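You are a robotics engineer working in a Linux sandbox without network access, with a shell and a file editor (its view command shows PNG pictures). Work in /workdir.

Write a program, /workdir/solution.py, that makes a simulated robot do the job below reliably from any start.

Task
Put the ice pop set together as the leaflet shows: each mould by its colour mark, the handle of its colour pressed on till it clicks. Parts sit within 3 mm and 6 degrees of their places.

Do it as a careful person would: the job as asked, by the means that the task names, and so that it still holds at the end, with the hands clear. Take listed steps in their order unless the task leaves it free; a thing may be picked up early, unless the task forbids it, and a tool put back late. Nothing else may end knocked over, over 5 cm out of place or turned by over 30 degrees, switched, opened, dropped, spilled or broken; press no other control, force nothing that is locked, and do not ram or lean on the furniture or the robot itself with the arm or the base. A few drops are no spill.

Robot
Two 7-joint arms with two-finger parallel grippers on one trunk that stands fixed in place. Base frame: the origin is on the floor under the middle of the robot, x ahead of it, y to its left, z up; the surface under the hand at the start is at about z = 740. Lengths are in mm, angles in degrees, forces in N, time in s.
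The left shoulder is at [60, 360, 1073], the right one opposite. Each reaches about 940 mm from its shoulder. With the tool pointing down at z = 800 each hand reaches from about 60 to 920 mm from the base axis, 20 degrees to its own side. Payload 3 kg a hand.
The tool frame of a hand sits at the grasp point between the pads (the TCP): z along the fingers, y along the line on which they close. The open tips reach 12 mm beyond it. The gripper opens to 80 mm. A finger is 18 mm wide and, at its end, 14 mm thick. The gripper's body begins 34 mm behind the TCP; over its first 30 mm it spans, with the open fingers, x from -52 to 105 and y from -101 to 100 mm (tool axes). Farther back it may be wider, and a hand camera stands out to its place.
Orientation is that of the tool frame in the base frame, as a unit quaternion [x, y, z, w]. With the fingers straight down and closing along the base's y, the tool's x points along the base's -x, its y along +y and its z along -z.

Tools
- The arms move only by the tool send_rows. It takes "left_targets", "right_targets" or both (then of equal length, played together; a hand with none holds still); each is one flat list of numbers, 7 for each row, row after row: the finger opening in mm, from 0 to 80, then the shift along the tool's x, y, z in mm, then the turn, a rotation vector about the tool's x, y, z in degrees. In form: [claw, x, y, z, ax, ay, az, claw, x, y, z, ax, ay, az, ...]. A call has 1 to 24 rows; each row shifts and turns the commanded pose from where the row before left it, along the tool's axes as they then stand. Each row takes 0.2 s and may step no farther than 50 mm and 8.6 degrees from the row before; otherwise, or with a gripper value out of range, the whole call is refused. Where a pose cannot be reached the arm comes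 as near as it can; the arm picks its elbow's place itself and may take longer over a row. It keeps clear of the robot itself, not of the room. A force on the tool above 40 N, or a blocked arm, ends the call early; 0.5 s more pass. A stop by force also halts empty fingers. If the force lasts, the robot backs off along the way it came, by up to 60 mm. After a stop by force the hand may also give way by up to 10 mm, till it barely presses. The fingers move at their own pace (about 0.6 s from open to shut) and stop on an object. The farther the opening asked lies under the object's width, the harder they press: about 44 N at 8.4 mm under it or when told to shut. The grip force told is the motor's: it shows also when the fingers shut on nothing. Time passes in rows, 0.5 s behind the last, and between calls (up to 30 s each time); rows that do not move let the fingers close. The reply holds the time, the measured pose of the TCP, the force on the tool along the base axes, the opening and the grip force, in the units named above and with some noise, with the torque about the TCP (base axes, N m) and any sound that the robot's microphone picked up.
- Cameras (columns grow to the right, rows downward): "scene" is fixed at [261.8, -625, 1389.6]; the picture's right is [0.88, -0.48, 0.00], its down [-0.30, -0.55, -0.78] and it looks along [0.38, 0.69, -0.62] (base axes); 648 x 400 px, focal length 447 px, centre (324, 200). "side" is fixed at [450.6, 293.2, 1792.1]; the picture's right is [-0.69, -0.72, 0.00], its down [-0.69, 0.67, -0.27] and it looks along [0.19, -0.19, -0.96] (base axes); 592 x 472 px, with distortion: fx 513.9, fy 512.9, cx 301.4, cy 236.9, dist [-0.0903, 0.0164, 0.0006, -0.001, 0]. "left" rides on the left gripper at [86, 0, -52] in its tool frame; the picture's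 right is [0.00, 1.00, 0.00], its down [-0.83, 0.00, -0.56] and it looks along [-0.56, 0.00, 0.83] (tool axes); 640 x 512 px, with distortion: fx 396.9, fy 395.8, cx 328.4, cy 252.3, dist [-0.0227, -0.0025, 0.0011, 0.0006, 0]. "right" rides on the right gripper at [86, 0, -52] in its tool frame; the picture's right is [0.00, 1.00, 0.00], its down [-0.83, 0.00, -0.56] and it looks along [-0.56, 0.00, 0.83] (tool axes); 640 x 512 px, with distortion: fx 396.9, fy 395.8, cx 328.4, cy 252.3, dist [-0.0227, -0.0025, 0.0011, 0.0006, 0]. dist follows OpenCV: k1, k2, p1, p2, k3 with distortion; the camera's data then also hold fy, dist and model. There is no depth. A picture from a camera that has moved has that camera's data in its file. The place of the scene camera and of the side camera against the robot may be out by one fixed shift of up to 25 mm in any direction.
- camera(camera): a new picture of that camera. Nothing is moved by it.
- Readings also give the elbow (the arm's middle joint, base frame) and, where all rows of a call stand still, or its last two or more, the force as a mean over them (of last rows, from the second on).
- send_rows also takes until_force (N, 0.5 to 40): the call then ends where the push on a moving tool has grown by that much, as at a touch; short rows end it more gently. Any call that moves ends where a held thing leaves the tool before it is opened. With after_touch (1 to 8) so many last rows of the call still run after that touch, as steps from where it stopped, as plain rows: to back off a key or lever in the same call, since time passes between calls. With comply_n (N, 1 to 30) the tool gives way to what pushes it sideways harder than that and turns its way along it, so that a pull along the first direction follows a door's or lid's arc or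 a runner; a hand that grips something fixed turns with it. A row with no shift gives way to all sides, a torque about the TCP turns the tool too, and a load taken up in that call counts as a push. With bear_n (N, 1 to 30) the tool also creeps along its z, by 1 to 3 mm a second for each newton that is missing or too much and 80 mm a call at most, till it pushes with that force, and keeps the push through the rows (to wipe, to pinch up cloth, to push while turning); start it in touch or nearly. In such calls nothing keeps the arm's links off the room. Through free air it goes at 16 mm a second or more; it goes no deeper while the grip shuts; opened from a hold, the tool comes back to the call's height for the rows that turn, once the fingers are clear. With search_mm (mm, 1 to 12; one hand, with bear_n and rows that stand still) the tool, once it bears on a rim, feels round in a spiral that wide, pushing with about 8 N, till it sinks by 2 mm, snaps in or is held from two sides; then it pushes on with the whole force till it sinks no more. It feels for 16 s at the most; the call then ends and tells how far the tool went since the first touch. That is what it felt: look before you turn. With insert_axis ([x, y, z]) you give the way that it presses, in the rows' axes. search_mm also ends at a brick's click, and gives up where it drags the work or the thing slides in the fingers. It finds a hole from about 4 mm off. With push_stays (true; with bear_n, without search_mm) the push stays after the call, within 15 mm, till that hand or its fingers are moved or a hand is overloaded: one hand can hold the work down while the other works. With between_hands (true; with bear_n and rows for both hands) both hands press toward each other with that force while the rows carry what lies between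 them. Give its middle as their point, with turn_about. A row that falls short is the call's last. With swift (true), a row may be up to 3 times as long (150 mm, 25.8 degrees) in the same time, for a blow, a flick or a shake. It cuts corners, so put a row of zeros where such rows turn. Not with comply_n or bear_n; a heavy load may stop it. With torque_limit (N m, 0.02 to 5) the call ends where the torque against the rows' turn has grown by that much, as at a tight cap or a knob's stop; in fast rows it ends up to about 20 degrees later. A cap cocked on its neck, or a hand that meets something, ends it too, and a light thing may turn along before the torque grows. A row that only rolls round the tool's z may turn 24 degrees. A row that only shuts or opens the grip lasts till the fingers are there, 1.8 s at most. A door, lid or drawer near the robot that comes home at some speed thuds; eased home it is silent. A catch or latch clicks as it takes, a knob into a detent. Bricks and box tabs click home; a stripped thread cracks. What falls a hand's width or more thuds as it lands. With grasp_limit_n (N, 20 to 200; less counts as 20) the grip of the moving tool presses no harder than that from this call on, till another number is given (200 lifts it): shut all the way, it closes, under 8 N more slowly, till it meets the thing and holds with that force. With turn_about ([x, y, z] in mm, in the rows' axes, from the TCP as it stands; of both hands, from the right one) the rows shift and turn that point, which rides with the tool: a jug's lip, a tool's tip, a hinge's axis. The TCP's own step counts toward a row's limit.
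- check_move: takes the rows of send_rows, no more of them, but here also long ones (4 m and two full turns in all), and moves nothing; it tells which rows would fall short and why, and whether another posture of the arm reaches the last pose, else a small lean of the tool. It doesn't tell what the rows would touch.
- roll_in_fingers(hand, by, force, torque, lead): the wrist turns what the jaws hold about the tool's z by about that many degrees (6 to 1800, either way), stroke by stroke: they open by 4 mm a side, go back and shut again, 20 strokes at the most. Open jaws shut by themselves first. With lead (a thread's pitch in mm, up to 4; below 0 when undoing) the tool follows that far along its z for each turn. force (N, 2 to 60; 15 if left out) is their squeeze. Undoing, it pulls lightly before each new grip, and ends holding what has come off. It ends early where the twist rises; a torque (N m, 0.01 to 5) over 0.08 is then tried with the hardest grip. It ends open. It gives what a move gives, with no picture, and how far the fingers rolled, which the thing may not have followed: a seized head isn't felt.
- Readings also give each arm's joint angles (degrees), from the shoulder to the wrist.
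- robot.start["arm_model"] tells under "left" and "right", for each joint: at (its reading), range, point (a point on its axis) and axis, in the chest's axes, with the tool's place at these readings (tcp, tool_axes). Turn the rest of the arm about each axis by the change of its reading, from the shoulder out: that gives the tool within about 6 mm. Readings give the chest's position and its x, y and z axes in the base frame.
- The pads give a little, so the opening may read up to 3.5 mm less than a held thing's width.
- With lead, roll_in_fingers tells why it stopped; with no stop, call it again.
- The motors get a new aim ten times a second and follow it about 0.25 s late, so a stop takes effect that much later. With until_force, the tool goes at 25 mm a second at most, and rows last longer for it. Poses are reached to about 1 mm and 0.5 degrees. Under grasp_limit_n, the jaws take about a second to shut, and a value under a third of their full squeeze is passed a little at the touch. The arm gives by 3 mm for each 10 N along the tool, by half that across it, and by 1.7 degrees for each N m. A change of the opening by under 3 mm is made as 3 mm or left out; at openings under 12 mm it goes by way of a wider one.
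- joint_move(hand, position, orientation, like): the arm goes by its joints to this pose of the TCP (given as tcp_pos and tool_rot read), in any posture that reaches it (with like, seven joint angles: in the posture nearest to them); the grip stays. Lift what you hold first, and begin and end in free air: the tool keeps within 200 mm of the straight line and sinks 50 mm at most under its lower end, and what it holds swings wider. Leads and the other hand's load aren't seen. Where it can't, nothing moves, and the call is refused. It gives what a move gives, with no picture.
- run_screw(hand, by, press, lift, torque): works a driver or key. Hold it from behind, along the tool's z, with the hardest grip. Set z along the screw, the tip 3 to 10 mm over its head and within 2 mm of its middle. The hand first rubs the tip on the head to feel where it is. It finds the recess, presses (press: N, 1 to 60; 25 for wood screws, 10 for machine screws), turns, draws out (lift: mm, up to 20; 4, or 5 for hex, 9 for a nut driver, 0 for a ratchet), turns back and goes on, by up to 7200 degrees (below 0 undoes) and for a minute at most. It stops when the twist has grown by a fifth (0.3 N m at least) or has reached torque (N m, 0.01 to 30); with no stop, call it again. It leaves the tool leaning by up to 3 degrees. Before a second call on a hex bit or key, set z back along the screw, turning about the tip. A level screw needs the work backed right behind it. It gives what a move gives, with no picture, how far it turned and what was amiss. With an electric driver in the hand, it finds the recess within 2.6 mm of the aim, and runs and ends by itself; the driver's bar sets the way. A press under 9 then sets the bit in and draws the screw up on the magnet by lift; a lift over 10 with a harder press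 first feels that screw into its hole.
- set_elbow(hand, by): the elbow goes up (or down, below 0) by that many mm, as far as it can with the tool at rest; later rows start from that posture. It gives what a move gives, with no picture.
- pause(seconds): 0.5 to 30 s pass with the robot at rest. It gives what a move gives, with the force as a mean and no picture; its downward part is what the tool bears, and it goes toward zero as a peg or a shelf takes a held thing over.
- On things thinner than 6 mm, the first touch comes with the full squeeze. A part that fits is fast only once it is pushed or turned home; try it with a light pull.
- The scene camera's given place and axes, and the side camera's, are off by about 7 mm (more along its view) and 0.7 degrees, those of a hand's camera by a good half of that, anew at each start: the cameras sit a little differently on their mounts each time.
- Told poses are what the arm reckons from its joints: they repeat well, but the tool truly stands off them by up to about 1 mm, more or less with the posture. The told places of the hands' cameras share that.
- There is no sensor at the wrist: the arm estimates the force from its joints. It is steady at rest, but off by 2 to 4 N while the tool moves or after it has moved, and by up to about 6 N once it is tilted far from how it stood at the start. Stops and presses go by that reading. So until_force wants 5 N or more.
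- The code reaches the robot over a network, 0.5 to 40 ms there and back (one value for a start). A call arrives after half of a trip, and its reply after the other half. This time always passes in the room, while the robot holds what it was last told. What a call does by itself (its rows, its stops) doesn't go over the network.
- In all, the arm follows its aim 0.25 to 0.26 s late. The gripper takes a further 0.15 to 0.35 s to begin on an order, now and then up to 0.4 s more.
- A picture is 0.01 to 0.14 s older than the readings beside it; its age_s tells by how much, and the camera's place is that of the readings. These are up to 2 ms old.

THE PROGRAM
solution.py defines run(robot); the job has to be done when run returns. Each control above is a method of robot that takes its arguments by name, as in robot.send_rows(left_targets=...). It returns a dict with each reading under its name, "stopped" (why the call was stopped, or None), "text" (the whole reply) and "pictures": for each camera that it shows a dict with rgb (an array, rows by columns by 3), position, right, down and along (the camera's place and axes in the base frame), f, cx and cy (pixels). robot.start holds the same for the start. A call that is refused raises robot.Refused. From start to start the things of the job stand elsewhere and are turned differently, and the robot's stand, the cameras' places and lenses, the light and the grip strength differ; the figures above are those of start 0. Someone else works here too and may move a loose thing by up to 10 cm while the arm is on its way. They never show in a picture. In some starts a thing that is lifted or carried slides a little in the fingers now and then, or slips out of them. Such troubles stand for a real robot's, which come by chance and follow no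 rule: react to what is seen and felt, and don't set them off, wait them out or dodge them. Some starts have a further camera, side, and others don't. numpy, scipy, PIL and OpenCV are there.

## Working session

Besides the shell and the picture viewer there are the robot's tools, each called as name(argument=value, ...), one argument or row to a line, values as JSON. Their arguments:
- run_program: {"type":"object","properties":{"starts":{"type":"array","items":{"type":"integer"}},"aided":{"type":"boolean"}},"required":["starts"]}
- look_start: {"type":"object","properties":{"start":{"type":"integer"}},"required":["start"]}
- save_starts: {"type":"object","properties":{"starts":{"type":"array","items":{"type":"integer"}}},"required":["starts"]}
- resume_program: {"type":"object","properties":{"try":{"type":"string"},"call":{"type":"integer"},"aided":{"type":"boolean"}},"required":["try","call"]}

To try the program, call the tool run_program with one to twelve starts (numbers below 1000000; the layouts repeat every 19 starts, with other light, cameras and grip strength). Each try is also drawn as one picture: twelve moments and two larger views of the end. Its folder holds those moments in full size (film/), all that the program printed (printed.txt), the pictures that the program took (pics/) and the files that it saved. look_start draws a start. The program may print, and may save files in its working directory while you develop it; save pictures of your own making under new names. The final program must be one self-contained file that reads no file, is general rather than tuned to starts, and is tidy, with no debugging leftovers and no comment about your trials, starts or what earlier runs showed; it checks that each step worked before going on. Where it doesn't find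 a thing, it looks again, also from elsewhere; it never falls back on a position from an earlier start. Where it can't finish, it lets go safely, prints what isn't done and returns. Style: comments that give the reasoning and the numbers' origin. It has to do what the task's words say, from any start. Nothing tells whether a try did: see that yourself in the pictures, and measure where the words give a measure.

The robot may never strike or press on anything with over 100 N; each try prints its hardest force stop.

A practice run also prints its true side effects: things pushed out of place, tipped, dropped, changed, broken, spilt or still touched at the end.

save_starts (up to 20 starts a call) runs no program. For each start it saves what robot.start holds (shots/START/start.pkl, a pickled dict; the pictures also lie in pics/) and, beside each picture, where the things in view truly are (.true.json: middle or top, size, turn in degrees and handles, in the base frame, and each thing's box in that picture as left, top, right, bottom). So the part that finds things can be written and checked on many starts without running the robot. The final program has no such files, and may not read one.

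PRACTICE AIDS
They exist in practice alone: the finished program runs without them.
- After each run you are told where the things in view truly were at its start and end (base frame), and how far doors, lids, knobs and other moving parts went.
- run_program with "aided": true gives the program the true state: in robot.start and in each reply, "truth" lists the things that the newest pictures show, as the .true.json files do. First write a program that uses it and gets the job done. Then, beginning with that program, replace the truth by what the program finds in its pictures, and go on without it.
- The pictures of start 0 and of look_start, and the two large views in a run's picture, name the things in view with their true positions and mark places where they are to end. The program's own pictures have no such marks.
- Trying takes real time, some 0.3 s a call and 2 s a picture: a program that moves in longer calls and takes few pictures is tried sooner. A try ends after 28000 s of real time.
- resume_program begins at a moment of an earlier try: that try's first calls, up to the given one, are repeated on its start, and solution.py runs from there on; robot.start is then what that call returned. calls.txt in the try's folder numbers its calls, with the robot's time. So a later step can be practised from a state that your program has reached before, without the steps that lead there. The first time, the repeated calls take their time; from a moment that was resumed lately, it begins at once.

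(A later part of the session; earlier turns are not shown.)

```bash
cd /workdir && cat src/a_*.py src/b_*.py
```

```text
"""Put the ice pop set together: six moulds into the stand, then a handle clicked onto each.

The program keeps a model of the table. Parts are found by fitting their outlines to the colour
patches in the hand cameras' pictures; grasps, hand-overs and paths are checked against the model
before the arms move; and each step is checked by sight, by the jaws' opening or by sound.

Lengths are in mm, angles in degrees, forces in N. A pose is a 4 x 4 matrix. A box is the 4 x 4
matrix that maps the cube [-1, 1]^3 onto it, so `pose @ box` moves it.
"""
import functools
import itertools
from types import SimpleNamespace

import cv2
import numpy as np
from scipy import ndimage
from scipy.optimize import least_squares, linear_sum_assignment
from scipy.spatial.transform import Rotation

inv = np.linalg.inv
norm = np.linalg.norm


# ---------------------------------------------------------------------------------------------
# Geometry
# ---------------------------------------------------------------------------------------------

def twist(six):
    """Pose(s) from a shift and a rotation vector."""
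    six = np.asarray(six, float)
    out = np.tile(np.eye(4), six.shape[:-1] + (1, 1))
    turned = Rotation.from_rotvec(six[..., 3:].reshape(-1, 3), degrees=True).as_matrix()
    out[..., :3, :3] = turned.reshape(six.shape[:-1] + (3, 3))
    out[..., :3, 3] = six[..., :3]
    return out


def untwist(pose):
    """Shift and rotation vector of pose(s)."""
    vector = Rotation.from_matrix(pose[..., :3, :3].reshape(-1, 3, 3)).as_rotvec(degrees=True)
    return np.concatenate([pose[..., :3, 3], vector.reshape(pose.shape[:-2] + (3,))], -1)


def shift(x=0., y=0., z=0.):
    return twist([x, y, z, 0, 0, 0])


def turn(x=0., y=0., z=0.):
    return twist([0, 0, 0, x, y, z])


def frame(axes, origin):
    """Pose from three axes that are at right angles but for rounding."""
    out = shift(*origin)
    out[:3, :3] = Rotation.from_matrix(np.transpose(axes)).as_matrix()
    return out


def flat(x, y, yaw):
    """Pose of something that stands on the table."""
    return twist([x, y, TABLE, 0, 0, yaw])


def moved(pose, points):
    return points @ np.swapaxes(pose[..., :3, :3], -1, -2) + pose[..., None, :3, 3]


def unit(vector):
    return vector / np.maximum(norm(vector, axis=-1, keepdims=True), 1e-9)


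def apart(a, b):
    """Distance and angle between two poses."""
    six = untwist(inv(a) @ b)
    return norm(six[..., :3], axis=-1), norm(six[..., 3:], axis=-1)


CUBE = np.array(list(itertools.product((-1., 1.), repeat=3)))


def box(x0, x1, y0, y1, z0, z1):
    out = np.diag([abs(x1 - x0) / 2, abs(y1 - y0) / 2, abs(z1 - z0) / 2, 1])
    out[:3, 3] = (x0 + x1) / 2, (y0 + y1) / 2, (z0 + z1) / 2
    return out


def slab(width, depth, z0, z1):
    return box(-width / 2, width / 2, -depth / 2, depth / 2, z0, z1)


def clearance(groups, others, far=25.):
    """Least gap between each group of boxes (groups x boxes x 4 x 4) and the other boxes.

    Below zero it is the depth of the overlap; gaps over `far` count as `far`. The gap of two boxes
    is the widest one along their 15 separating axes, which never overstates the true distance.
    """
    out = np.full(len(groups), float(far))
    if not len(others) or not len(groups):
        return out
    half = norm(others[:, :3, :3], axis=1)
    axes = others[:, :3, :3] / half[:, None]
    offsets = np.einsum('bij,bi->bj', axes, others[:, :3, 3])
    for first in range(0, len(groups), 400):
        chunk = groups[first:first + 400]
        local = np.tensordot(chunk[..., :3, 3], axes, ([2], [1])) - offsets
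        rough = norm(np.maximum(np.abs(local) - half, 0), axis=-1)
        group, own, other = np.nonzero(rough - norm(chunk[..., :3, :3], axis=(2, 3))[..., None] < far)
        a, b = chunk[group, own], others[other]
        a_axes, b_axes = unit(np.swapaxes(a[:, :3, :3], 1, 2)), np.swapaxes(axes[other], 1, 2)
        crossed = np.cross(a_axes[:, :, None], b_axes[:, None]).reshape(-1, 9, 3)
        crossed = np.where(norm(crossed, axis=-1, keepdims=True) > 1e-4, unit(crossed), a_axes[:, :1])
        tests = np.concatenate([a_axes, b_axes, crossed], 1)
        gaps = (np.abs(tests @ (a[:, :3, 3:] - b[:, :3, 3:]))[..., 0]
                - np.abs(tests @ a[:, :3, :3]).sum(-1) - np.abs(tests @ b[:, :3, :3]).sum(-1))
        np.minimum.at(out, first + group, gaps.max(1))
    return out


def first_hit(origin, rays, boxes):
    """Where each ray from `origin` first meets a box, in multiples of the ray (inf: nowhere)."""
    out = np.full(len(rays), np.inf)
    for back in inv(boxes) if len(boxes) else []:
        start = back[:3, :3] @ origin + back[:3, 3]
        steps = back[:3, :3] @ rays.T + 1e-12
        low, high = (-1 - start[:, None]) / steps, (1 - start[:, None]) / steps
        enter, leave = np.minimum(low, high).max(0), np.maximum(low, high).min(0)
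        out = np.where((enter < leave) & (enter > 0), np.minimum(out, enter), out)
    return out



# ---------------------------------------------------------------------------------------------
# The set and the gripper. All sizes were measured in close pictures of the hand cameras.
# ---------------------------------------------------------------------------------------------

TABLE = 740.
# The table, and walls just short of the cupboards at its ends and of the wall behind it.
ROOM = np.array([box(0, 1500, -1200, 1200, TABLE - 200, TABLE), box(1100, 1500, -1200, 1200, 0, 2000),
                 box(150, 1500, 740, 1200, 0, 2000), box(150, 1500, -1200, -740, 0, 2000)])
OVER_TABLE = [(300, 1000), (-560, 720), (TABLE + 2, TABLE + 150)]

# The leaflet's steps 2 and 3 put the moulds in in this order, and steps 4 and 5 the handles.
COLOURS = ('yellow', 'orange', 'red', 'purple', 'blue', 'green')
# Lowest and highest hue and least saturation, with the grey table taken as white. Gloss pales the
# parts, so the limits lie just above the saturation of the cream leaflet and the white stand.
HUES = {'red': (-16, 13, .24), 'orange': (13, 37, .25), 'yellow': (37, 66, .27), 'green': (101, 145, .18),
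        'teal': (168, 198, .35), 'blue': (201, 234, .22), 'purple': (255, 315, .18)}


def rack(foot, top, height, thickness, pitch, hole):
    """Boxes of a foot plate, two end walls and a top plate with two rows of three holes."""
    xs = [-top[0] / 2, *(k * pitch[0] + side * hole[0] / 2 for k in (-1, 0, 1) for side in (-1, 1)), top[0] / 2]
    ys = [-top[1] / 2, *(k * pitch[1] + side * hole[1] / 2 for k in (-.5, .5) for side in (-1, 1)), top[1] / 2]
    return np.array([slab(*foot, 0, 4), box(xs[0], xs[0] + 4, ys[0], ys[-1], 0, height),
                     box(xs[-1] - 4, xs[-1], ys[0], ys[-1], 0, height)]
                    + [box(xs[0], xs[-1], *ys[k:k + 2], height - thickness, height) for k in (0, 2, 4)]
                    + [box(*xs[k:k + 2], ys[0], ys[-1], height - thickness, height) for k in (0, 2, 4, 6)])


STAND_HEIGHT, DRAINER_HEIGHT, TRAY_HEIGHT = 70., 66., 14.
STAND = rack((236, 132), (224, 116), STAND_HEIGHT, 15, (72, 58), (47.4, 27.4))
DRAINER = rack((240, 150), (230, 130), DRAINER_HEIGHT, 12, (80, 70), (15, 6.5))
HOLES = np.array([[x, y, STAND_HEIGHT] for y in (29, -29) for x in (-72, 0, 72)])
MARKS = np.array([[x, y, STAND_HEIGHT] for y in (52, -52) for x in (-72, 0, 72)])
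MARK_SIZE = (28, 8)
# The leaflet is an A3 board that leans back at 62 degrees from its foot, with a prop behind it.
BOARD_SIZE = (420, 297)
BOARD = turn(x=62)
LEAFLET = np.array([BOARD @ box(-213, 213, -3, 300, -60, 3), box(-213, 213, 70, 196, 0, 130),
                    box(-213, 213, 135, 180, 0, 266)])

# The gripper in its tool frame: palm, its upper half, the box on its back, the camera, its rod and the wrist.
GRIPPER = np.array([box(-21, 21, -101, 101, -62, -34), box(-30, 30, -103, 103, -100, -62),
                    box(-53, -29, -17, 17, -87, -49), shift(93, 0, -68) @ turn(y=-34) @ slab(28, 27, -14, 14),
                    shift(56, 0, -87) @ turn(y=-22) @ slab(60, 12, -6, 6), box(-45, 45, -45, 45, -190, -100),
                    box(-32, 32, -104, 104, -160, -100)])
# One finger with its pad's face at y = 0: the tip, then the shank that slopes outwards.
FINGER = np.array([box(-9, 9, 0, 15, -8, 12), box(-10, 10, 3, 21, -16, -8), box(-10.5, 10.5, 6, 26, -35, -16)])
HAND_CAMERA = frame([[0, 1, 0], [-.827, 0, -.562], [-.562, 0, .827]], [86, 0, -52])
# Round a part the jaws open 6 mm a side, some four times the error of sight. They come to it, and
# leave it, on a straight line that is long enough to take the fingertips clear of it.
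PLAY = 12.
STANDOFF = 55.


def gripper(*openings):
    """Boxes of the gripper with its fingers at each of the openings (numbers, or arrays of them)."""
    ones = [twist(np.multiply.outer(opening, [0, .5, 0, 0, 0, 0]))[..., None, :, :] @ FINGER for opening in openings]
    body = np.broadcast_to(GRIPPER, np.shape(openings[0]) + GRIPPER.shape)
    return np.concatenate(ones + [turn(z=180) @ one for one in ones] + [body], -3)


def rounded(width, depth, radius, z):
    """Corners of a level rectangle with rounded corners."""
    angles = np.radians([quarter + step for quarter in (0, 90, 180, 270) for step in (0, 30, 60, 90)])
    centres = np.repeat([[1, 1], [-1, 1], [-1, -1], [1, -1]], 4, 0) * (np.array([width, depth]) / 2 - radius)
    return np.c_[centres + radius * np.c_[np.cos(angles), np.sin(angles)], np.full(16, z)]


def blade(thickness, *profile):
    """Corners of a flat piece from its widths at several heights."""
    return np.array([[x * width / 2, y * thickness / 2, z] for width, z in profile for x in (1, -1) for y in (1, -1)])


# How the jaws can close on a part: along its y, x or z.
ACROSS_DEPTH, ACROSS_WIDTH = turn(y=180), turn(z=90) @ turn(y=180)
ACROSS_HEIGHT = frame([[0, -1, 0], [0, 0, 1], [-1, 0, 0]], [0, 0, 0])


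class Shape:
    """A kind of part. Its origin is its middle, z points up once it is in place, x is its wide side.
    Half a turn about z leaves both kinds as they are.

    pieces: convex pieces for the outline; boxes: the same, roughly; seat: height of its middle over
    the stand's top when it is in place; gaps: how far above that it may be let go; hover: how far
    above that it clears its neighbours; holds: rows of (where the pads touch, how the jaws close,
    width there, first and last lean about the jaws' line, how far the TCP may stay back, cost).
    """

    def __init__(self, name, pieces, boxes, seat, gaps, hover, holds):
        self.name, self.pieces, self.boxes = name, pieces, np.array(boxes)
        self.seat, self.gaps, self.hover = seat, gaps, hover
        self.points = self.spread_points()
        # A grasp is the tool's pose in the part's frame. Hand-overs use only the plain ones.
        grasps = np.rec.array(
            [(turn(z=half) @ shift(*spot) @ across @ turn(y=lean) @ turn(z=flip) @ shift(z=-back),
              width, back, cost + back / 40, back == backs[0] and lean % 30 == 0)
             for spot, across, width, (first, last), backs, cost in holds
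             for half, flip, lean, back in itertools.product((0, 180), (0, 180), range(first, last + 1, 15), backs)],
            dtype=[('pose', float, (4, 4)), ('width', float), ('back', float), ('cost', float), ('plain', bool)])
        self.grasps = grasps[clearance(grasps.pose[:, None] @ gripper(grasps.width + 4), self.boxes) > .5]

    def spread_points(self):
        """160 points spread evenly over the body, for the coarse search."""
        spread = []
        for body in self.boxes:
            counts = np.maximum(2, np.round(np.diag(body)[:3] / 3.)).astype(int)
            grid = np.array(list(itertools.product(*(np.linspace(-.9, .9, n) for n in counts))))
            spread.append(moved(body, grid[np.abs(grid).max(1) > .89]))
        spread = np.vstack(spread)
        chosen, distance = [0], np.inf
        while len(chosen) < 160:
            distance = np.minimum(distance, norm(spread - spread[chosen[-1]], axis=1))
            chosen.append(distance.argmax())
        return spread[chosen]


# A tapered cup with a straight collar, and the flange that rests on the stand. It is let go while
# the taper still has play in the hole, so that it centres itself instead of dragging the stand.
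MOULD = Shape('mould',
              [np.vstack([rounded(36, 18, 2.7, -45), rounded(46, 26, 4.6, 4.5), rounded(46, 26, 4.6, 45)]),
               np.vstack([rounded(52, 32.4, 5, 17), rounded(52, 32.4, 5, 20)])],
              [slab(40, 21, -45, -22), slab(44, 25, -22, 0), slab(46, 26, 0, 45), slab(52, 32, 17, 20)],
              seat=-17., gaps=(14, 20, 26, 32), hover=110.,
              holds=[((0, 0, 34), ACROSS_WIDTH, 46, (0, 105), (0, 8, 11, 14), 0),
                     ((0, 0, 35), ACROSS_DEPTH, 26, (0, 105), (0, 8), 0),
                     ((0, 0, 2), ACROSS_WIDTH, 46, (60, 135), (0, 10, 15), .3),
                     ((0, 0, 2), ACROSS_DEPTH, 26, (60, 135), (0, 8), .3),
                     ((0, 0, -32), ACROSS_WIDTH, 42, (75, 180), (0, 5), .6),
                     ((0, 0, -32), ACROSS_DEPTH, 23, (75, 180), (0, 5), .4)])
# Stick, plug, cap and tab. Faces hold better than edges; the cap's end is for tight corners.
HANDLE = Shape('handle',
               [blade(3, (6, -53), (12, -47), (12, 4)),
                np.vstack([rounded(36.4, 17, 3, 3), rounded(41, 21.4, 5, 5.3), rounded(41, 21.4, 5, 10.2)]),
                np.vstack([rounded(54, 33.8, 5.3, 10), rounded(54, 33.8, 5.3, 13)]),
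                blade(8, (18, 13), (24, 44.5), (19, 50), (9, 52.7))],
               [slab(12, 3, -53, 3), slab(41, 21, 3, 10), slab(53, 33, 10, 13), slab(23, 8, 13, 52)],
               seat=19., gaps=(0,), hover=125.,
               holds=[((0, 0, 37), ACROSS_DEPTH, 8, (0, 105), (0, 6), 0),
                      ((0, 0, 35), ACROSS_WIDTH, 23, (0, 120), (0, 5, 8, 10), .6),
                      *(((0, 0, z), across, width, (60, 180), (0, 6), cost) for z in (-14, -27, -40)
                        for across, width, cost in ((ACROSS_DEPTH, 3, .1), (ACROSS_WIDTH, 12, .4))),
                      ((23, 0, 8), ACROSS_HEIGHT, 10, (-90, 90), (3, 6), .8)])
```

```bash
cd /workdir && cat src/c_*.py
```

```text
# ---------------------------------------------------------------------------------------------
# Seeing
# ---------------------------------------------------------------------------------------------

# A true fit scores about 0.9 or more; shadows and gloss can take that down to 0.75.
GOOD_FIT, FAIR_FIT = .88, .7


class Camera:
    """What is learnt about a hand camera: its colour cast and how it sits on its mount."""

    def __init__(self):
        self.gains = None
        self.error = np.zeros(6)


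class View:
    """One picture, freed of distortion and colour cast, with the boxes of the robot's own parts and
    the (part, pose) of what its hands held at that time."""

    def __init__(self, picture, camera, robot, loads=()):
        self.camera, self.robot, self.loads = camera, robot, loads
        self.told = frame([picture['right'], picture['down'], picture['along']], picture['position'])
        self.focal = np.array([picture['f'], picture.get('fy', picture['f'])])
        self.centre = np.array([picture['cx'], picture['cy']])
        lens = np.array([[self.focal[0], 0, self.centre[0]], [0, self.focal[1], self.centre[1]], [0, 0, 1]])
        rgb = cv2.undistort(np.ascontiguousarray(picture['rgb']), lens, np.array(picture.get('dist', np.zeros(5)), float))
        self.size = np.array(rgb.shape[1::-1])
        self.firmness = np.zeros((3, 3))      # how firmly a fit to the stand has fixed its place
        if camera.gains is None:
            # A camera's first picture looks down, so most of its pale pixels are grey table.
            high, low = rgb.max(2), rgb.min(2)
            grey = np.median(rgb[(low > .7 * high) & (high > 50) & (high < 230)], 0)
            camera.gains = grey.mean() / grey
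        self.rgb = np.clip(rgb * camera.gains, 0, 255).astype(np.uint8)
        hue, saturation, value = cv2.split(cv2.cvtColor(
            cv2.GaussianBlur(self.rgb.astype(np.float32) / 255, (0, 0), .8), cv2.COLOR_RGB2HSV))
        hue = (hue + 30) % 360 - 30
        # The least chroma, 4 % of full scale, is above the grain in dark shadows.
        self.masks = {name: (hue > low) & (hue <= high) & (saturation > least) & (saturation * value > .04)
                      for name, (low, high, least) in HUES.items()}
        # The drainer's grey is bluish, but its chroma stays under 8 %.
        self.masks['blue'] &= (saturation > .42) | (saturation * value > .1)
        self.masks['dark'] = value < .12
        self.masks['any'] = np.any([self.masks[colour] for colour in COLOURS], 0)
        self.masks['pale'] = (saturation < .2) & (value > .45)

    @property
    def pose(self):
        return self.told @ twist(self.camera.error)

    def pixels(self, local):
        return local[..., :2] / np.maximum(local[..., 2:], 5) * self.focal + self.centre

    def project(self, points):
        return self.pixels(moved(inv(self.pose), points))

    def rays(self, pixels):
        return np.c_[(pixels - self.centre) / self.focal, np.ones(len(pixels))] @ self.pose[:3, :3].T

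    def inside(self, pixels, border=4):
        return ((pixels > border) & (pixels < self.size - 1 - border)).all(-1)

    def sees(self, points, blockers):
        """Which points are in the picture and not behind one of the boxes."""
        seen = self.inside(self.project(points))
        origin = self.pose[:3, 3]
        seen[seen] = first_hit(origin, points[seen] - origin, blockers) > .995
        return seen

    def at(self, image, pixels):
        column, row = np.moveaxis(np.clip(np.round(pixels), 0, self.size - 1).astype(int), -1, 0)
        return image[row, column]

    def silhouette(self, pieces, pose, grow=0):
        image = np.zeros(self.size[::-1], np.uint8)
        for piece in pieces:
            corners = np.clip(self.project(moved(pose, piece)), -2000, 3000)
            cv2.fillConvexPoly(image, cv2.convexHull(np.round(corners * 8).astype(np.int32)), 1, shift=3)
        return cv2.dilate(image, np.ones((2 * grow + 1,) * 2, np.uint8)) > 0


class Sight:
    """A view prepared for one thing: the pixels of its colour, what may hide it, and the pixels
    that tell nothing because something else of the same colour is there. `slack` is how far the
    view's place may be out (the arms are true to about 1 mm), and `offset` how far the thing
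    therefore seems shifted in it."""

    def __init__(self, view, colour, blockers, twins=(), slack=1.):
        self.view, self.blockers, self.slack, self.offset = view, blockers, slack, np.zeros(3)
        self.twins = np.zeros(view.size[::-1], bool)
        for pieces, pose in twins:
            self.twins |= view.silhouette(pieces, pose, grow=3)
        self.mask = view.masks[colour] & ~self.twins
        self.unsure = self.twins | (view.masks['any'] & ~view.masks[colour])
        self.soft = cv2.GaussianBlur(view.masks[colour].astype(np.float32), (0, 0), .8)

    def outline(self, pieces, pose):
        """Points of the visible outline, 3 px apart: in the thing's frame, in the picture, and normals."""
        to_camera = inv(self.view.pose) @ pose
        hulls, found = [], []
        for piece in pieces:
            local = moved(to_camera, piece)
            if local[:, 2].min() < 20:
                continue
            corners = self.view.pixels(local)
            start = cv2.convexHull(corners.astype(np.float32), returnPoints=False)[:, 0]
            end = np.roll(start, -1)
            sides = corners[end] - corners[start]
            lengths, normals = norm(sides, axis=1), unit(sides[:, ::-1] * [1, -1])
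            hulls.append((normals, (normals * corners[start]).sum(1)))
            ends = np.cumsum(lengths)
            way = np.arange(1.5, ends[-1], max(3, ends[-1] / 250))
            side = np.searchsorted(ends, way)
            share = (1 - (ends[side] - way) / lengths[side])[:, None]
            points = piece[start[side]] * (1 - share) + piece[end[side]] * share
            found.append(np.c_[points, self.view.pixels(moved(to_camera, points)), normals[side]])
        kept = [np.zeros((0, 7))]
        for own, rows in enumerate(found):
            for normals, offsets in hulls[:own] + hulls[own + 1:]:
                for out in (0, 3):
                    rows = rows[((rows[:, 3:5] + out * rows[:, 5:]) @ normals.T - offsets).max(1) > .3]
            kept.append(rows)
        rows = np.vstack(kept)
        rows = rows[self.view.sees(moved(pose, rows[:, :3]), self.blockers)
                    & ~self.view.at(self.twins, rows[:, 3:5] + 2 * rows[:, 5:])]
        return rows[:, :3], rows[:, 3:5], rows[:, 5:]

    def edges(self, pieces, pose, reach):
        """Outline points, where the picture has their edge, its normals, and how many were sought."""
        points, pixels, normals = self.outline(pieces, shift(*self.offset) @ pose)

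        def across(image, steps):
            spots = pixels[:, None] + steps[..., None] * normals[:, None]
            return ndimage.map_coordinates(image, [spots[..., 1], spots[..., 0]], float, order=1, mode='nearest')

        # The nearest place where the colour ends ...
        steps = np.arange(-reach - .5, reach + .6, .5)
        mask = across(self.soft, steps[None])
        fall = mask[:, :-2] - mask[:, 2:]
        best = np.argmax(np.minimum(fall, .4) - np.abs(steps[1:-1]) * .003 + fall * .1, 1)
        rough = steps[1:-1][best]
        # ... and, finer than a pixel, where the inner and the outer colour are mixed half and half.
        colours = np.stack([across(self.view.rgb[..., k], rough[:, None] + np.arange(-3, 3.1, .5))
                            for k in range(3)], -1)
        outer = colours[:, -2:].mean(1, keepdims=True)
        contrast = colours[:, :2].mean(1, keepdims=True) - outer
        share = np.clip(((colours - outer) * contrast).sum(-1) / np.maximum((contrast ** 2).sum(-1), 1), 0, 1)
        fine = np.where(norm(contrast[:, 0], axis=1) > 25, np.clip(share.sum(1) * .5 - 3.25, -1.5, 1.5), 0)
        good = fall[np.arange(len(best)), best] > .28
        return points[good], (pixels + (rough + fine)[:, None] * normals)[good], normals[good], len(points)

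    def overlap(self, shape, pose):
        """Areas in mm^2: where the part shows as expected, where it is missing, and what sticks out."""
        view, pose = self.view, shift(*self.offset) @ pose
        origin = view.pose[:3, 3]
        depth = (inv(view.pose) @ pose)[2, 3]
        if depth < 40:
            return np.zeros(3)
        drawn = view.silhouette(shape.pieces, pose)
        # Deep shadow tells nothing, nor does a gleam that has the colour all round it.
        filled = self.mask.astype(np.uint8)
        cv2.drawContours(filled, cv2.findContours(filled, cv2.RETR_EXTERNAL, cv2.CHAIN_APPROX_SIMPLE)[0], -1, 1, cv2.FILLED)
        core = ndimage.binary_erosion(drawn) & (filled == 0) & ~self.unsure & ~view.masks['dark']
        missing = np.argwhere(core[::2, ::2])[:, ::-1] * 2
        rays = view.rays(missing)
        hidden = first_hit(origin, rays, self.blockers) < np.minimum(first_hit(origin, rays, pose @ shape.boxes), depth + 55)
        shown = drawn & self.mask
        _, patches = cv2.connectedComponents(self.mask.astype(np.uint8))
        beyond = ~view.silhouette(shape.pieces, pose, grow=2) & np.isin(patches, np.unique(patches[shown]))
        return np.array([shown.sum(), 4 * (~hidden & view.inside(missing)).sum(), beyond.sum()]) * (depth / view.focal[0]) ** 2


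def refine(pieces, pose, sights, reach=8., spread=(20, 20, 20, 20, 20, 20), pivot=None, anchor=False):
    """Fit a pose so that the outline lies on the pictures' edges.

    `spread` says how far the pose may be out, along and about the axes of `pivot`. With `anchor`
    each view is then moved to agree with it, so that later fits are measured from this thing.
    Returns the pose and the share of the visible outline that has its edge within 1.5 px or 0.5 mm.
    """
    pivot = pose if pivot is None else pivot
    fixed, six = inv(pivot) @ pose, np.zeros(6)
    stiffness, axes = np.diag(1 / np.square(spread)), pivot[:3, :3]
    for sight in sights:
        sight.offset = np.zeros(3)
    for count in range(9):
        pose = pivot @ twist(six) @ fixed
        within = max(3., reach * .65 ** count)
        normal, pull, close, sought, links = stiffness.copy(), -stiffness @ six, 0, 0, []
        for sight in sights:
            points, targets, normals, tried = sight.edges(pieces, pose, within)
            view = sight.view
            to_camera = inv(view.pose) @ pivot
            levers = moved(twist(six) @ fixed, points)
            local = moved(to_camera, levers)
            misses = ((targets - view.pixels(local)) * normals).sum(1)
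            scaled = normals * view.focal / local[:, 2:]
            rates = np.c_[scaled, -(scaled * local[:, :2]).sum(1) / local[:, 2]] @ to_camera[:3, :3]
            rates = np.c_[rates, np.cross(levers - six[:3], rates) * np.pi / 180]
            left = misses - rates[:, :3] @ axes.T @ sight.offset
            weights = .3 / (1 + (left / max(.7, within / 3)) ** 2)
            block, push = rates.T @ (rates * weights[:, None]), rates.T @ (weights * misses)
            # The view's own offset is eliminated here and follows from the pose's step below.
            give = inv(block[:3, :3] + np.eye(3) / sight.slack ** 2 + axes.T @ view.firmness @ axes)
            normal += block - block[:, :3] @ give @ block[:3]
            pull += push - block[:, :3] @ give @ push[:3]
            links.append((sight, give, block[:3], push[:3]))
            close += (np.abs(left) < np.maximum(1.5, .5 * view.focal[0] / local[:, 2])).sum()
            sought += tried
        step = np.linalg.solve(normal, pull)
        six = six + step
        for sight, give, block, push in links:
            sight.offset = axes @ give @ (push - block @ step)
    for sight, _, block, _ in links if anchor else ():
        sight.view.told, sight.view.firmness = shift(*-sight.offset) @ sight.view.told, axes @ block[:, :3] @ axes.T
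    return pivot @ twist(six) @ fixed, close / max(sought, 30)


def agreement(shape, pose, sights):
    """How well a pose explains the colour patches (0 to 1), and how much of the part shows, in mm^2."""
    shown, missing, beyond = np.sum([sight.overlap(shape, pose) for sight in sights], 0)
    return shown / (shown + missing + beyond + 1), shown


def likely_spots(sights, region):
    """Middles of the places in the region where several views agree on the colour, largest first."""
    axes = [np.arange(low, high, 6.) for low, high in region]
    grid = np.stack(np.meshgrid(*axes, indexing='ij'), -1).reshape(-1, 3)
    shows = []
    for sight in sights:
        pixels = sight.view.project(grid)
        wide = cv2.dilate(sight.mask.astype(np.uint8), np.ones((7, 7), np.uint8)) > 0
        shows.append(sight.view.inside(pixels) & sight.view.at(wide, pixels))
    chosen = np.flatnonzero(np.sum(shows, 0) >= 2)
    votes = np.zeros(len(chosen))
    for sight, shown in zip(sights, shows):
        seen = sight.view.sees(grid[chosen], sight.blockers) & ~sight.view.at(sight.unsure, sight.view.project(grid[chosen]))
        votes += np.where(shown[chosen], 1., -2.) * seen
    solid = np.zeros(len(grid))
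    solid[chosen] = np.where(votes >= 2, votes, 0)
    solid = solid.reshape([len(axis) for axis in axes])
    labels, count = ndimage.label(solid, np.ones((3, 3, 3)))
    names = np.arange(1, count + 1)
    names = names[np.argsort(-ndimage.sum(solid, labels, names))]
    return [np.array(region)[:, 0] + 6 * np.array(ndimage.center_of_mass(solid, labels, name))
            for name in names[:3] if (labels == name).sum() >= 12]


def coarse_poses(shape, spot, sights):
    """The best few poses near a spot, from many orientations pulled onto the colour patches."""
    poses = shift(*spot) @ np.array(
        [turn(z=yaw) @ turn(x=tilt) @ turn(z=roll) for tilt, yaws, rolls in
         ((0, 1, 8), (45, 8, 4), (85, 16, 4), (108, 16, 4), (145, 6, 3), (180, 1, 4))
         for yaw in np.arange(yaws) * 360 / yaws for roll in np.arange(rolls) * 180 / rolls])
    prepared = []
    for sight in sights:
        view = sight.view
        origin, middle = view.pose[:3, 3], view.project(spot[None])[0]
        scale = norm(spot - origin) / view.focal[0]
        _, patches, stats, centres = cv2.connectedComponentsWithStats(sight.mask.astype(np.uint8))
        near = np.flatnonzero((norm(centres - middle, axis=1) * scale < 55) & (stats[:, 4] * scale ** 2 > 40))
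        pixels = np.argwhere(np.isin(patches, near[near > 0]))[:, ::-1]
        if len(pixels) < 40:
            continue
        # For each pixel the nearest one of the colour, and (coarser) the depth of what may hide the part.
        nearest = np.stack(ndimage.distance_transform_edt(~sight.mask, return_distances=False, return_indices=True)[::-1], -1)
        coarse = np.stack(np.meshgrid(*(np.arange(0, size + 3, 4) for size in view.size)), -1)
        front = first_hit(origin, view.rays(coarse.reshape(-1, 2)), sight.blockers).reshape(coarse.shape[:2])
        prepared.append((len(pixels), sight, pixels[np.linspace(0, len(pixels) - 1, 60).astype(int)], nearest, front))
    prepared = sorted(prepared, key=lambda entry: -entry[0])[:4]
    if not prepared:
        return []
    for keep in (300, 300, 300, 100, 100, 100, 40, 40, 40, 40, 40, 16):
        normal, pull, cost = np.tile(np.diag([.3] * 3 + [.1] * 3), (len(poses), 1, 1)), np.zeros((len(poses), 6)), 0
        for _, sight, pixels, nearest, front in prepared:
            view = sight.view
            to_camera = inv(view.pose) @ poses
            local = moved(to_camera, shape.points)
            drawn = view.pixels(local)
            cell = np.clip(drawn / 4 + .5, 0, np.array(front.shape[::-1]) - 1).astype(int)
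            seen = view.inside(drawn) & ~view.at(sight.unsure, drawn) & (front[cell[..., 1], cell[..., 0]] > local[..., 2] - 4)
            # Points of the part are pulled into the patch, and pixels of the patch pull their nearest point.
            closest = ((drawn ** 2).sum(-1)[:, None] - 2 * pixels @ np.swapaxes(drawn, 1, 2)).argmin(2)
            which = np.c_[np.tile(np.arange(len(shape.points)), (len(poses), 1)), closest]
            local = np.take_along_axis(local, which[..., None], 1)
            goals = np.concatenate([view.at(nearest, drawn), np.broadcast_to(pixels, closest.shape + (2,))], 1)
            gaps = (goals - view.pixels(local)) / view.focal * local[..., 2:]
            misses = np.maximum(0, norm(gaps, axis=-1) - np.r_[np.full(len(shape.points), .7), np.full(len(pixels), 2.5)])
            counts = np.c_[seen, np.full(closest.shape, 2.5)]
            cost = cost + (counts * np.log1p((misses / 2) ** 2)).sum(1)
            weights = counts * np.where(misses > 0, 1, .02) / (1 + (misses / 10) ** 2)
            ways = unit(gaps)
            rates = np.concatenate([ways, -(ways * local[..., :2]).sum(-1, keepdims=True) / local[..., 2:]], -1) @ to_camera[:, :3, :3]
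            rates = np.concatenate([rates, np.cross(shape.points[which], rates) * np.pi / 180], -1)
            normal += np.swapaxes(rates, 1, 2) @ (rates * weights[..., None])
            pull += (rates * (weights * misses)[..., None]).sum(1)
        cost = cost + 20 * np.maximum(0, TABLE - 3 - moved(poses, shape.points)[..., 2].min(1))
        poses = (poses @ twist(np.linalg.solve(normal, pull[..., None])[..., 0] * 1.3))[np.argsort(cost)[:keep]]
    distinct = []
    for pose in poses:
        if all(change(pose, other) > 10 for other in distinct):
            distinct.append(pose)
    return distinct[:4]


def change(pose, other):
    """Roughly how far any point of a part moves between two poses, half turns about z aside."""
    distance, angle = apart(pose, np.array([other, other @ turn(z=180)]))
    return (distance + angle * .7).min()


def best_fit(shape, guesses, sights, **options):
    """Refine the guesses until one fits well. Returns the best pose and its score (0 to 1), or (None, 0)."""
    best, best_score = None, 0.
    for guess in guesses:
        pose, on_edges = refine(shape.pieces, guess, sights, **options)
        explained, area = agreement(shape, pose, sights)
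        # From the side a part shows 2000 to 4000 mm^2; a glimpse of under 400 proves little.
        score = explained * (.5 + .5 * on_edges) * min(1, area / 400)
        if score > best_score:
            best, best_score = pose, score
        if best_score > GOOD_FIT:
            break
    return best, best_score


def search(shape, sights):
    """The part's pose anywhere on the table and its score, or (None, 0)."""
    best = (None, 0.)
    for spot in likely_spots(sights, OVER_TABLE):
        near = [sight for sight in sights if sight.view.inside(sight.view.project(spot[None]), -40)[0]]
        best = max(best, best_fit(shape, coarse_poses(shape, spot, near), near), key=lambda fit: fit[1])
        if best[1] > GOOD_FIT:
            break
    return best


PLAN_GRID = np.stack(np.meshgrid(np.arange(350, 1000, 2.5), np.arange(-650, 650, 2.5), indexing='ij'), -1)


def plan_map(views, name, height):
    """The table seen from above at a height: how many views show a pixel of that mask at each place."""
    points = np.dstack([PLAN_GRID, np.full(PLAN_GRID.shape[:2], TABLE + height)]).reshape(-1, 3)
    total = np.zeros(len(points), np.float32)
    for view in views:
        pixels = view.project(points)
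        total += view.inside(pixels) & view.at(view.masks[name], pixels)
    return total.reshape(PLAN_GRID.shape[:2])


def match_plan(layers):
    """Place on the table at which the rectangles of all layers collect most of their maps.

    layers: (map, [(x, y, width, depth, weight), ...]). The pattern must be the same after half a turn.
    """
    cells = np.stack(np.meshgrid(*[np.arange(-60, 61) * 2.5] * 2, indexing='ij'), -1)
    best = (-np.inf,)
    for yaw in np.arange(0, 180, 2.):
        local = cells @ turn(z=yaw)[:2, :2]
        total = 0
        for image, rectangles in layers:
            kernel = sum(weight * np.clip((np.array([width, depth]) / 2 - np.abs(local - [x, y])).min(-1) / 2.5 + .5, 0, 1)
                         for x, y, width, depth, weight in rectangles)
            total = total + cv2.filter2D(image, -1, kernel.astype(np.float32), borderType=cv2.BORDER_CONSTANT)
        best = max(best, (total.max(), *PLAN_GRID.reshape(-1, 2)[total.argmax()], yaw))
    return flat(*best[1:])


MARK_PIECES = [mark + [[x * MARK_SIZE[0] / 2, y * MARK_SIZE[1] / 2, 0] for x in (1, -1) for y in (1, -1)] for mark in MARKS]
FOOT_PIECES = [np.vstack([rounded(240, 150, 2, 0), rounded(240, 150, 2, 3.5)])]
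# Stand and drainer lie flat on the table: only their place and turn are unknown.
ON_TABLE = (20, 20, .3, .1, .1, 10)


def spot_stand(views):
    """Rough pose of the stand: six coloured marks, each with a white rim."""
    colour = [(x, y, width, depth, weight) for x, y, _ in MARKS for width, depth, weight in ((30, 10, 1.5), (56, 14, -.5))]
    white = [(x, y, 30, 10, .5) for x in (-36, 36, -101, 101) for y in (52, -52)] + [(0, 0, 220, 14, .25)]
    return match_plan([(plan_map(views, 'any', STAND_HEIGHT), colour), (plan_map(views, 'pale', STAND_HEIGHT), white)])


def spot_drainer(views, stand):
    """Rough pose of the drainer: its teal foot plate, which cannot show where its dark top is."""
    foot, top = plan_map(views, 'teal', 3), plan_map(views, 'teal', DRAINER_HEIGHT)
    local = moved(inv(stand), np.dstack([PLAN_GRID, np.zeros(foot.shape)]))
    foot[(np.abs(local[..., :2]) < [128, 76]).all(-1)] = 0
    return match_plan([(foot, [(0, 0, 240, 150, 1.5), (0, 0, 256, 166, -.5)]), (top, [(0, 0, 230, 130, -1)])])


def spot_leaflet(views, blockers):
    """Pose of the leaflet's foot: where the rim of its white board is brighter than what lies beside it."""
    width, length = BOARD_SIZE
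    along, up = np.linspace(-width / 2 + 15, width / 2 - 15, 20), np.linspace(15, length - 15, 10)
    rim = np.array([[x, 0, 0, 0, -1, 0] for x in along] + [[x, length, 0, 0, 1, 0] for x in along]
                   + [[side * width / 2, y, 0, side, 0, 0] for side in (1, -1) for y in up])
    whites = [np.log(cv2.blur(view.rgb.min(2).astype(np.float32), (3, 3)) + 20) for view in views]
    # It faces the robot from behind the stand. A coarse grid over all such places, then finer ones.
    best = np.array([880., 30, -90])
    for span, steps, gap in (((150, 200, 24), (31, 41, 13), 8), ((12, 80, 4), (9, 41, 9), 4), ((3, 4, 1), (7, 9, 5), 2)):
        places = best + np.array(list(itertools.product(*map(np.linspace, np.negative(span), span, steps))))
        boards = twist(np.insert(places, [2, 2, 2], [TABLE, 0, 0], 1)) @ BOARD
        score = 0
        for view, white in zip(views, whites):
            inner, outer = (view.pixels(moved(inv(view.pose) @ boards, rim[:, :3] + way * rim[:, 3:])) for way in (-gap, gap))
            covered = view.silhouette([moved(one, CUBE) for one in (*view.robot, *blockers)], np.eye(4), grow=4)
            seen = view.inside(inner) & view.inside(outer) & ~view.at(covered, inner) & ~view.at(covered, outer)
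            score = score + (seen * np.clip(view.at(white, inner) - view.at(white, outer), -.25, .25)).sum(1)
        best = places[score.argmax()]
    return flat(*best)


def read_marks(stand, sights):
    """The hole that belongs to each colour, or None unless each mark shows a colour of its own."""
    counts = np.zeros((len(COLOURS), len(MARKS)))
    for sight in sights:
        for number, mark in enumerate(MARKS):
            points = moved(stand, mark + [[x, y, .5] for x in range(-10, 11, 4) for y in (-1.5, 1.5)])
            pixels = sight.view.project(points[sight.view.sees(points, sight.blockers)])
            counts[:, number] += [sight.view.at(sight.view.masks[colour], pixels).sum() for colour in COLOURS]
    colours, holes = linear_sum_assignment(counts, maximize=True)
    if (counts[colours, holes] > np.maximum(5, .3 * counts[:, holes].sum(0))).sum() < 5:
        return None
    return {COLOURS[colour]: HOLES[hole] for colour, hole in zip(colours, holes)}


def calibrate(camera, stand, sights):
    """Find how the camera sits on its mount from its views of the stand's marks; returns the stand."""
    for reach in (12, 6, 3, 3):
        found = [(sight.view, *sight.edges(MARK_PIECES, stand, reach)[:3]) for sight in sights]

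        def misses(six_six):
            error, place = twist(six_six[:6]), stand @ twist([*six_six[6:8], 0, 0, 0, six_six[8]])
            off = [((view.pixels(moved(inv(view.told @ error) @ place, points)) - targets) * normals).sum(1)
                   for view, points, targets, normals in found]
            # The mount is out by about 4 mm and 0.4 degrees. As the arm's own error is the same for
            # all points of a view, the many points must not outweigh that.
            return np.concatenate([np.concatenate(off) * .15, six_six[:6] / [4, 4, 6, .4, .4, .4] * .5])

        answer = least_squares(misses, np.r_[camera.error, 0, 0, 0], loss='soft_l1', f_scale=.3).x
        camera.error = answer[:6]
        stand = stand @ twist([*answer[6:8], 0, 0, 0, answer[8]])
    return stand
```

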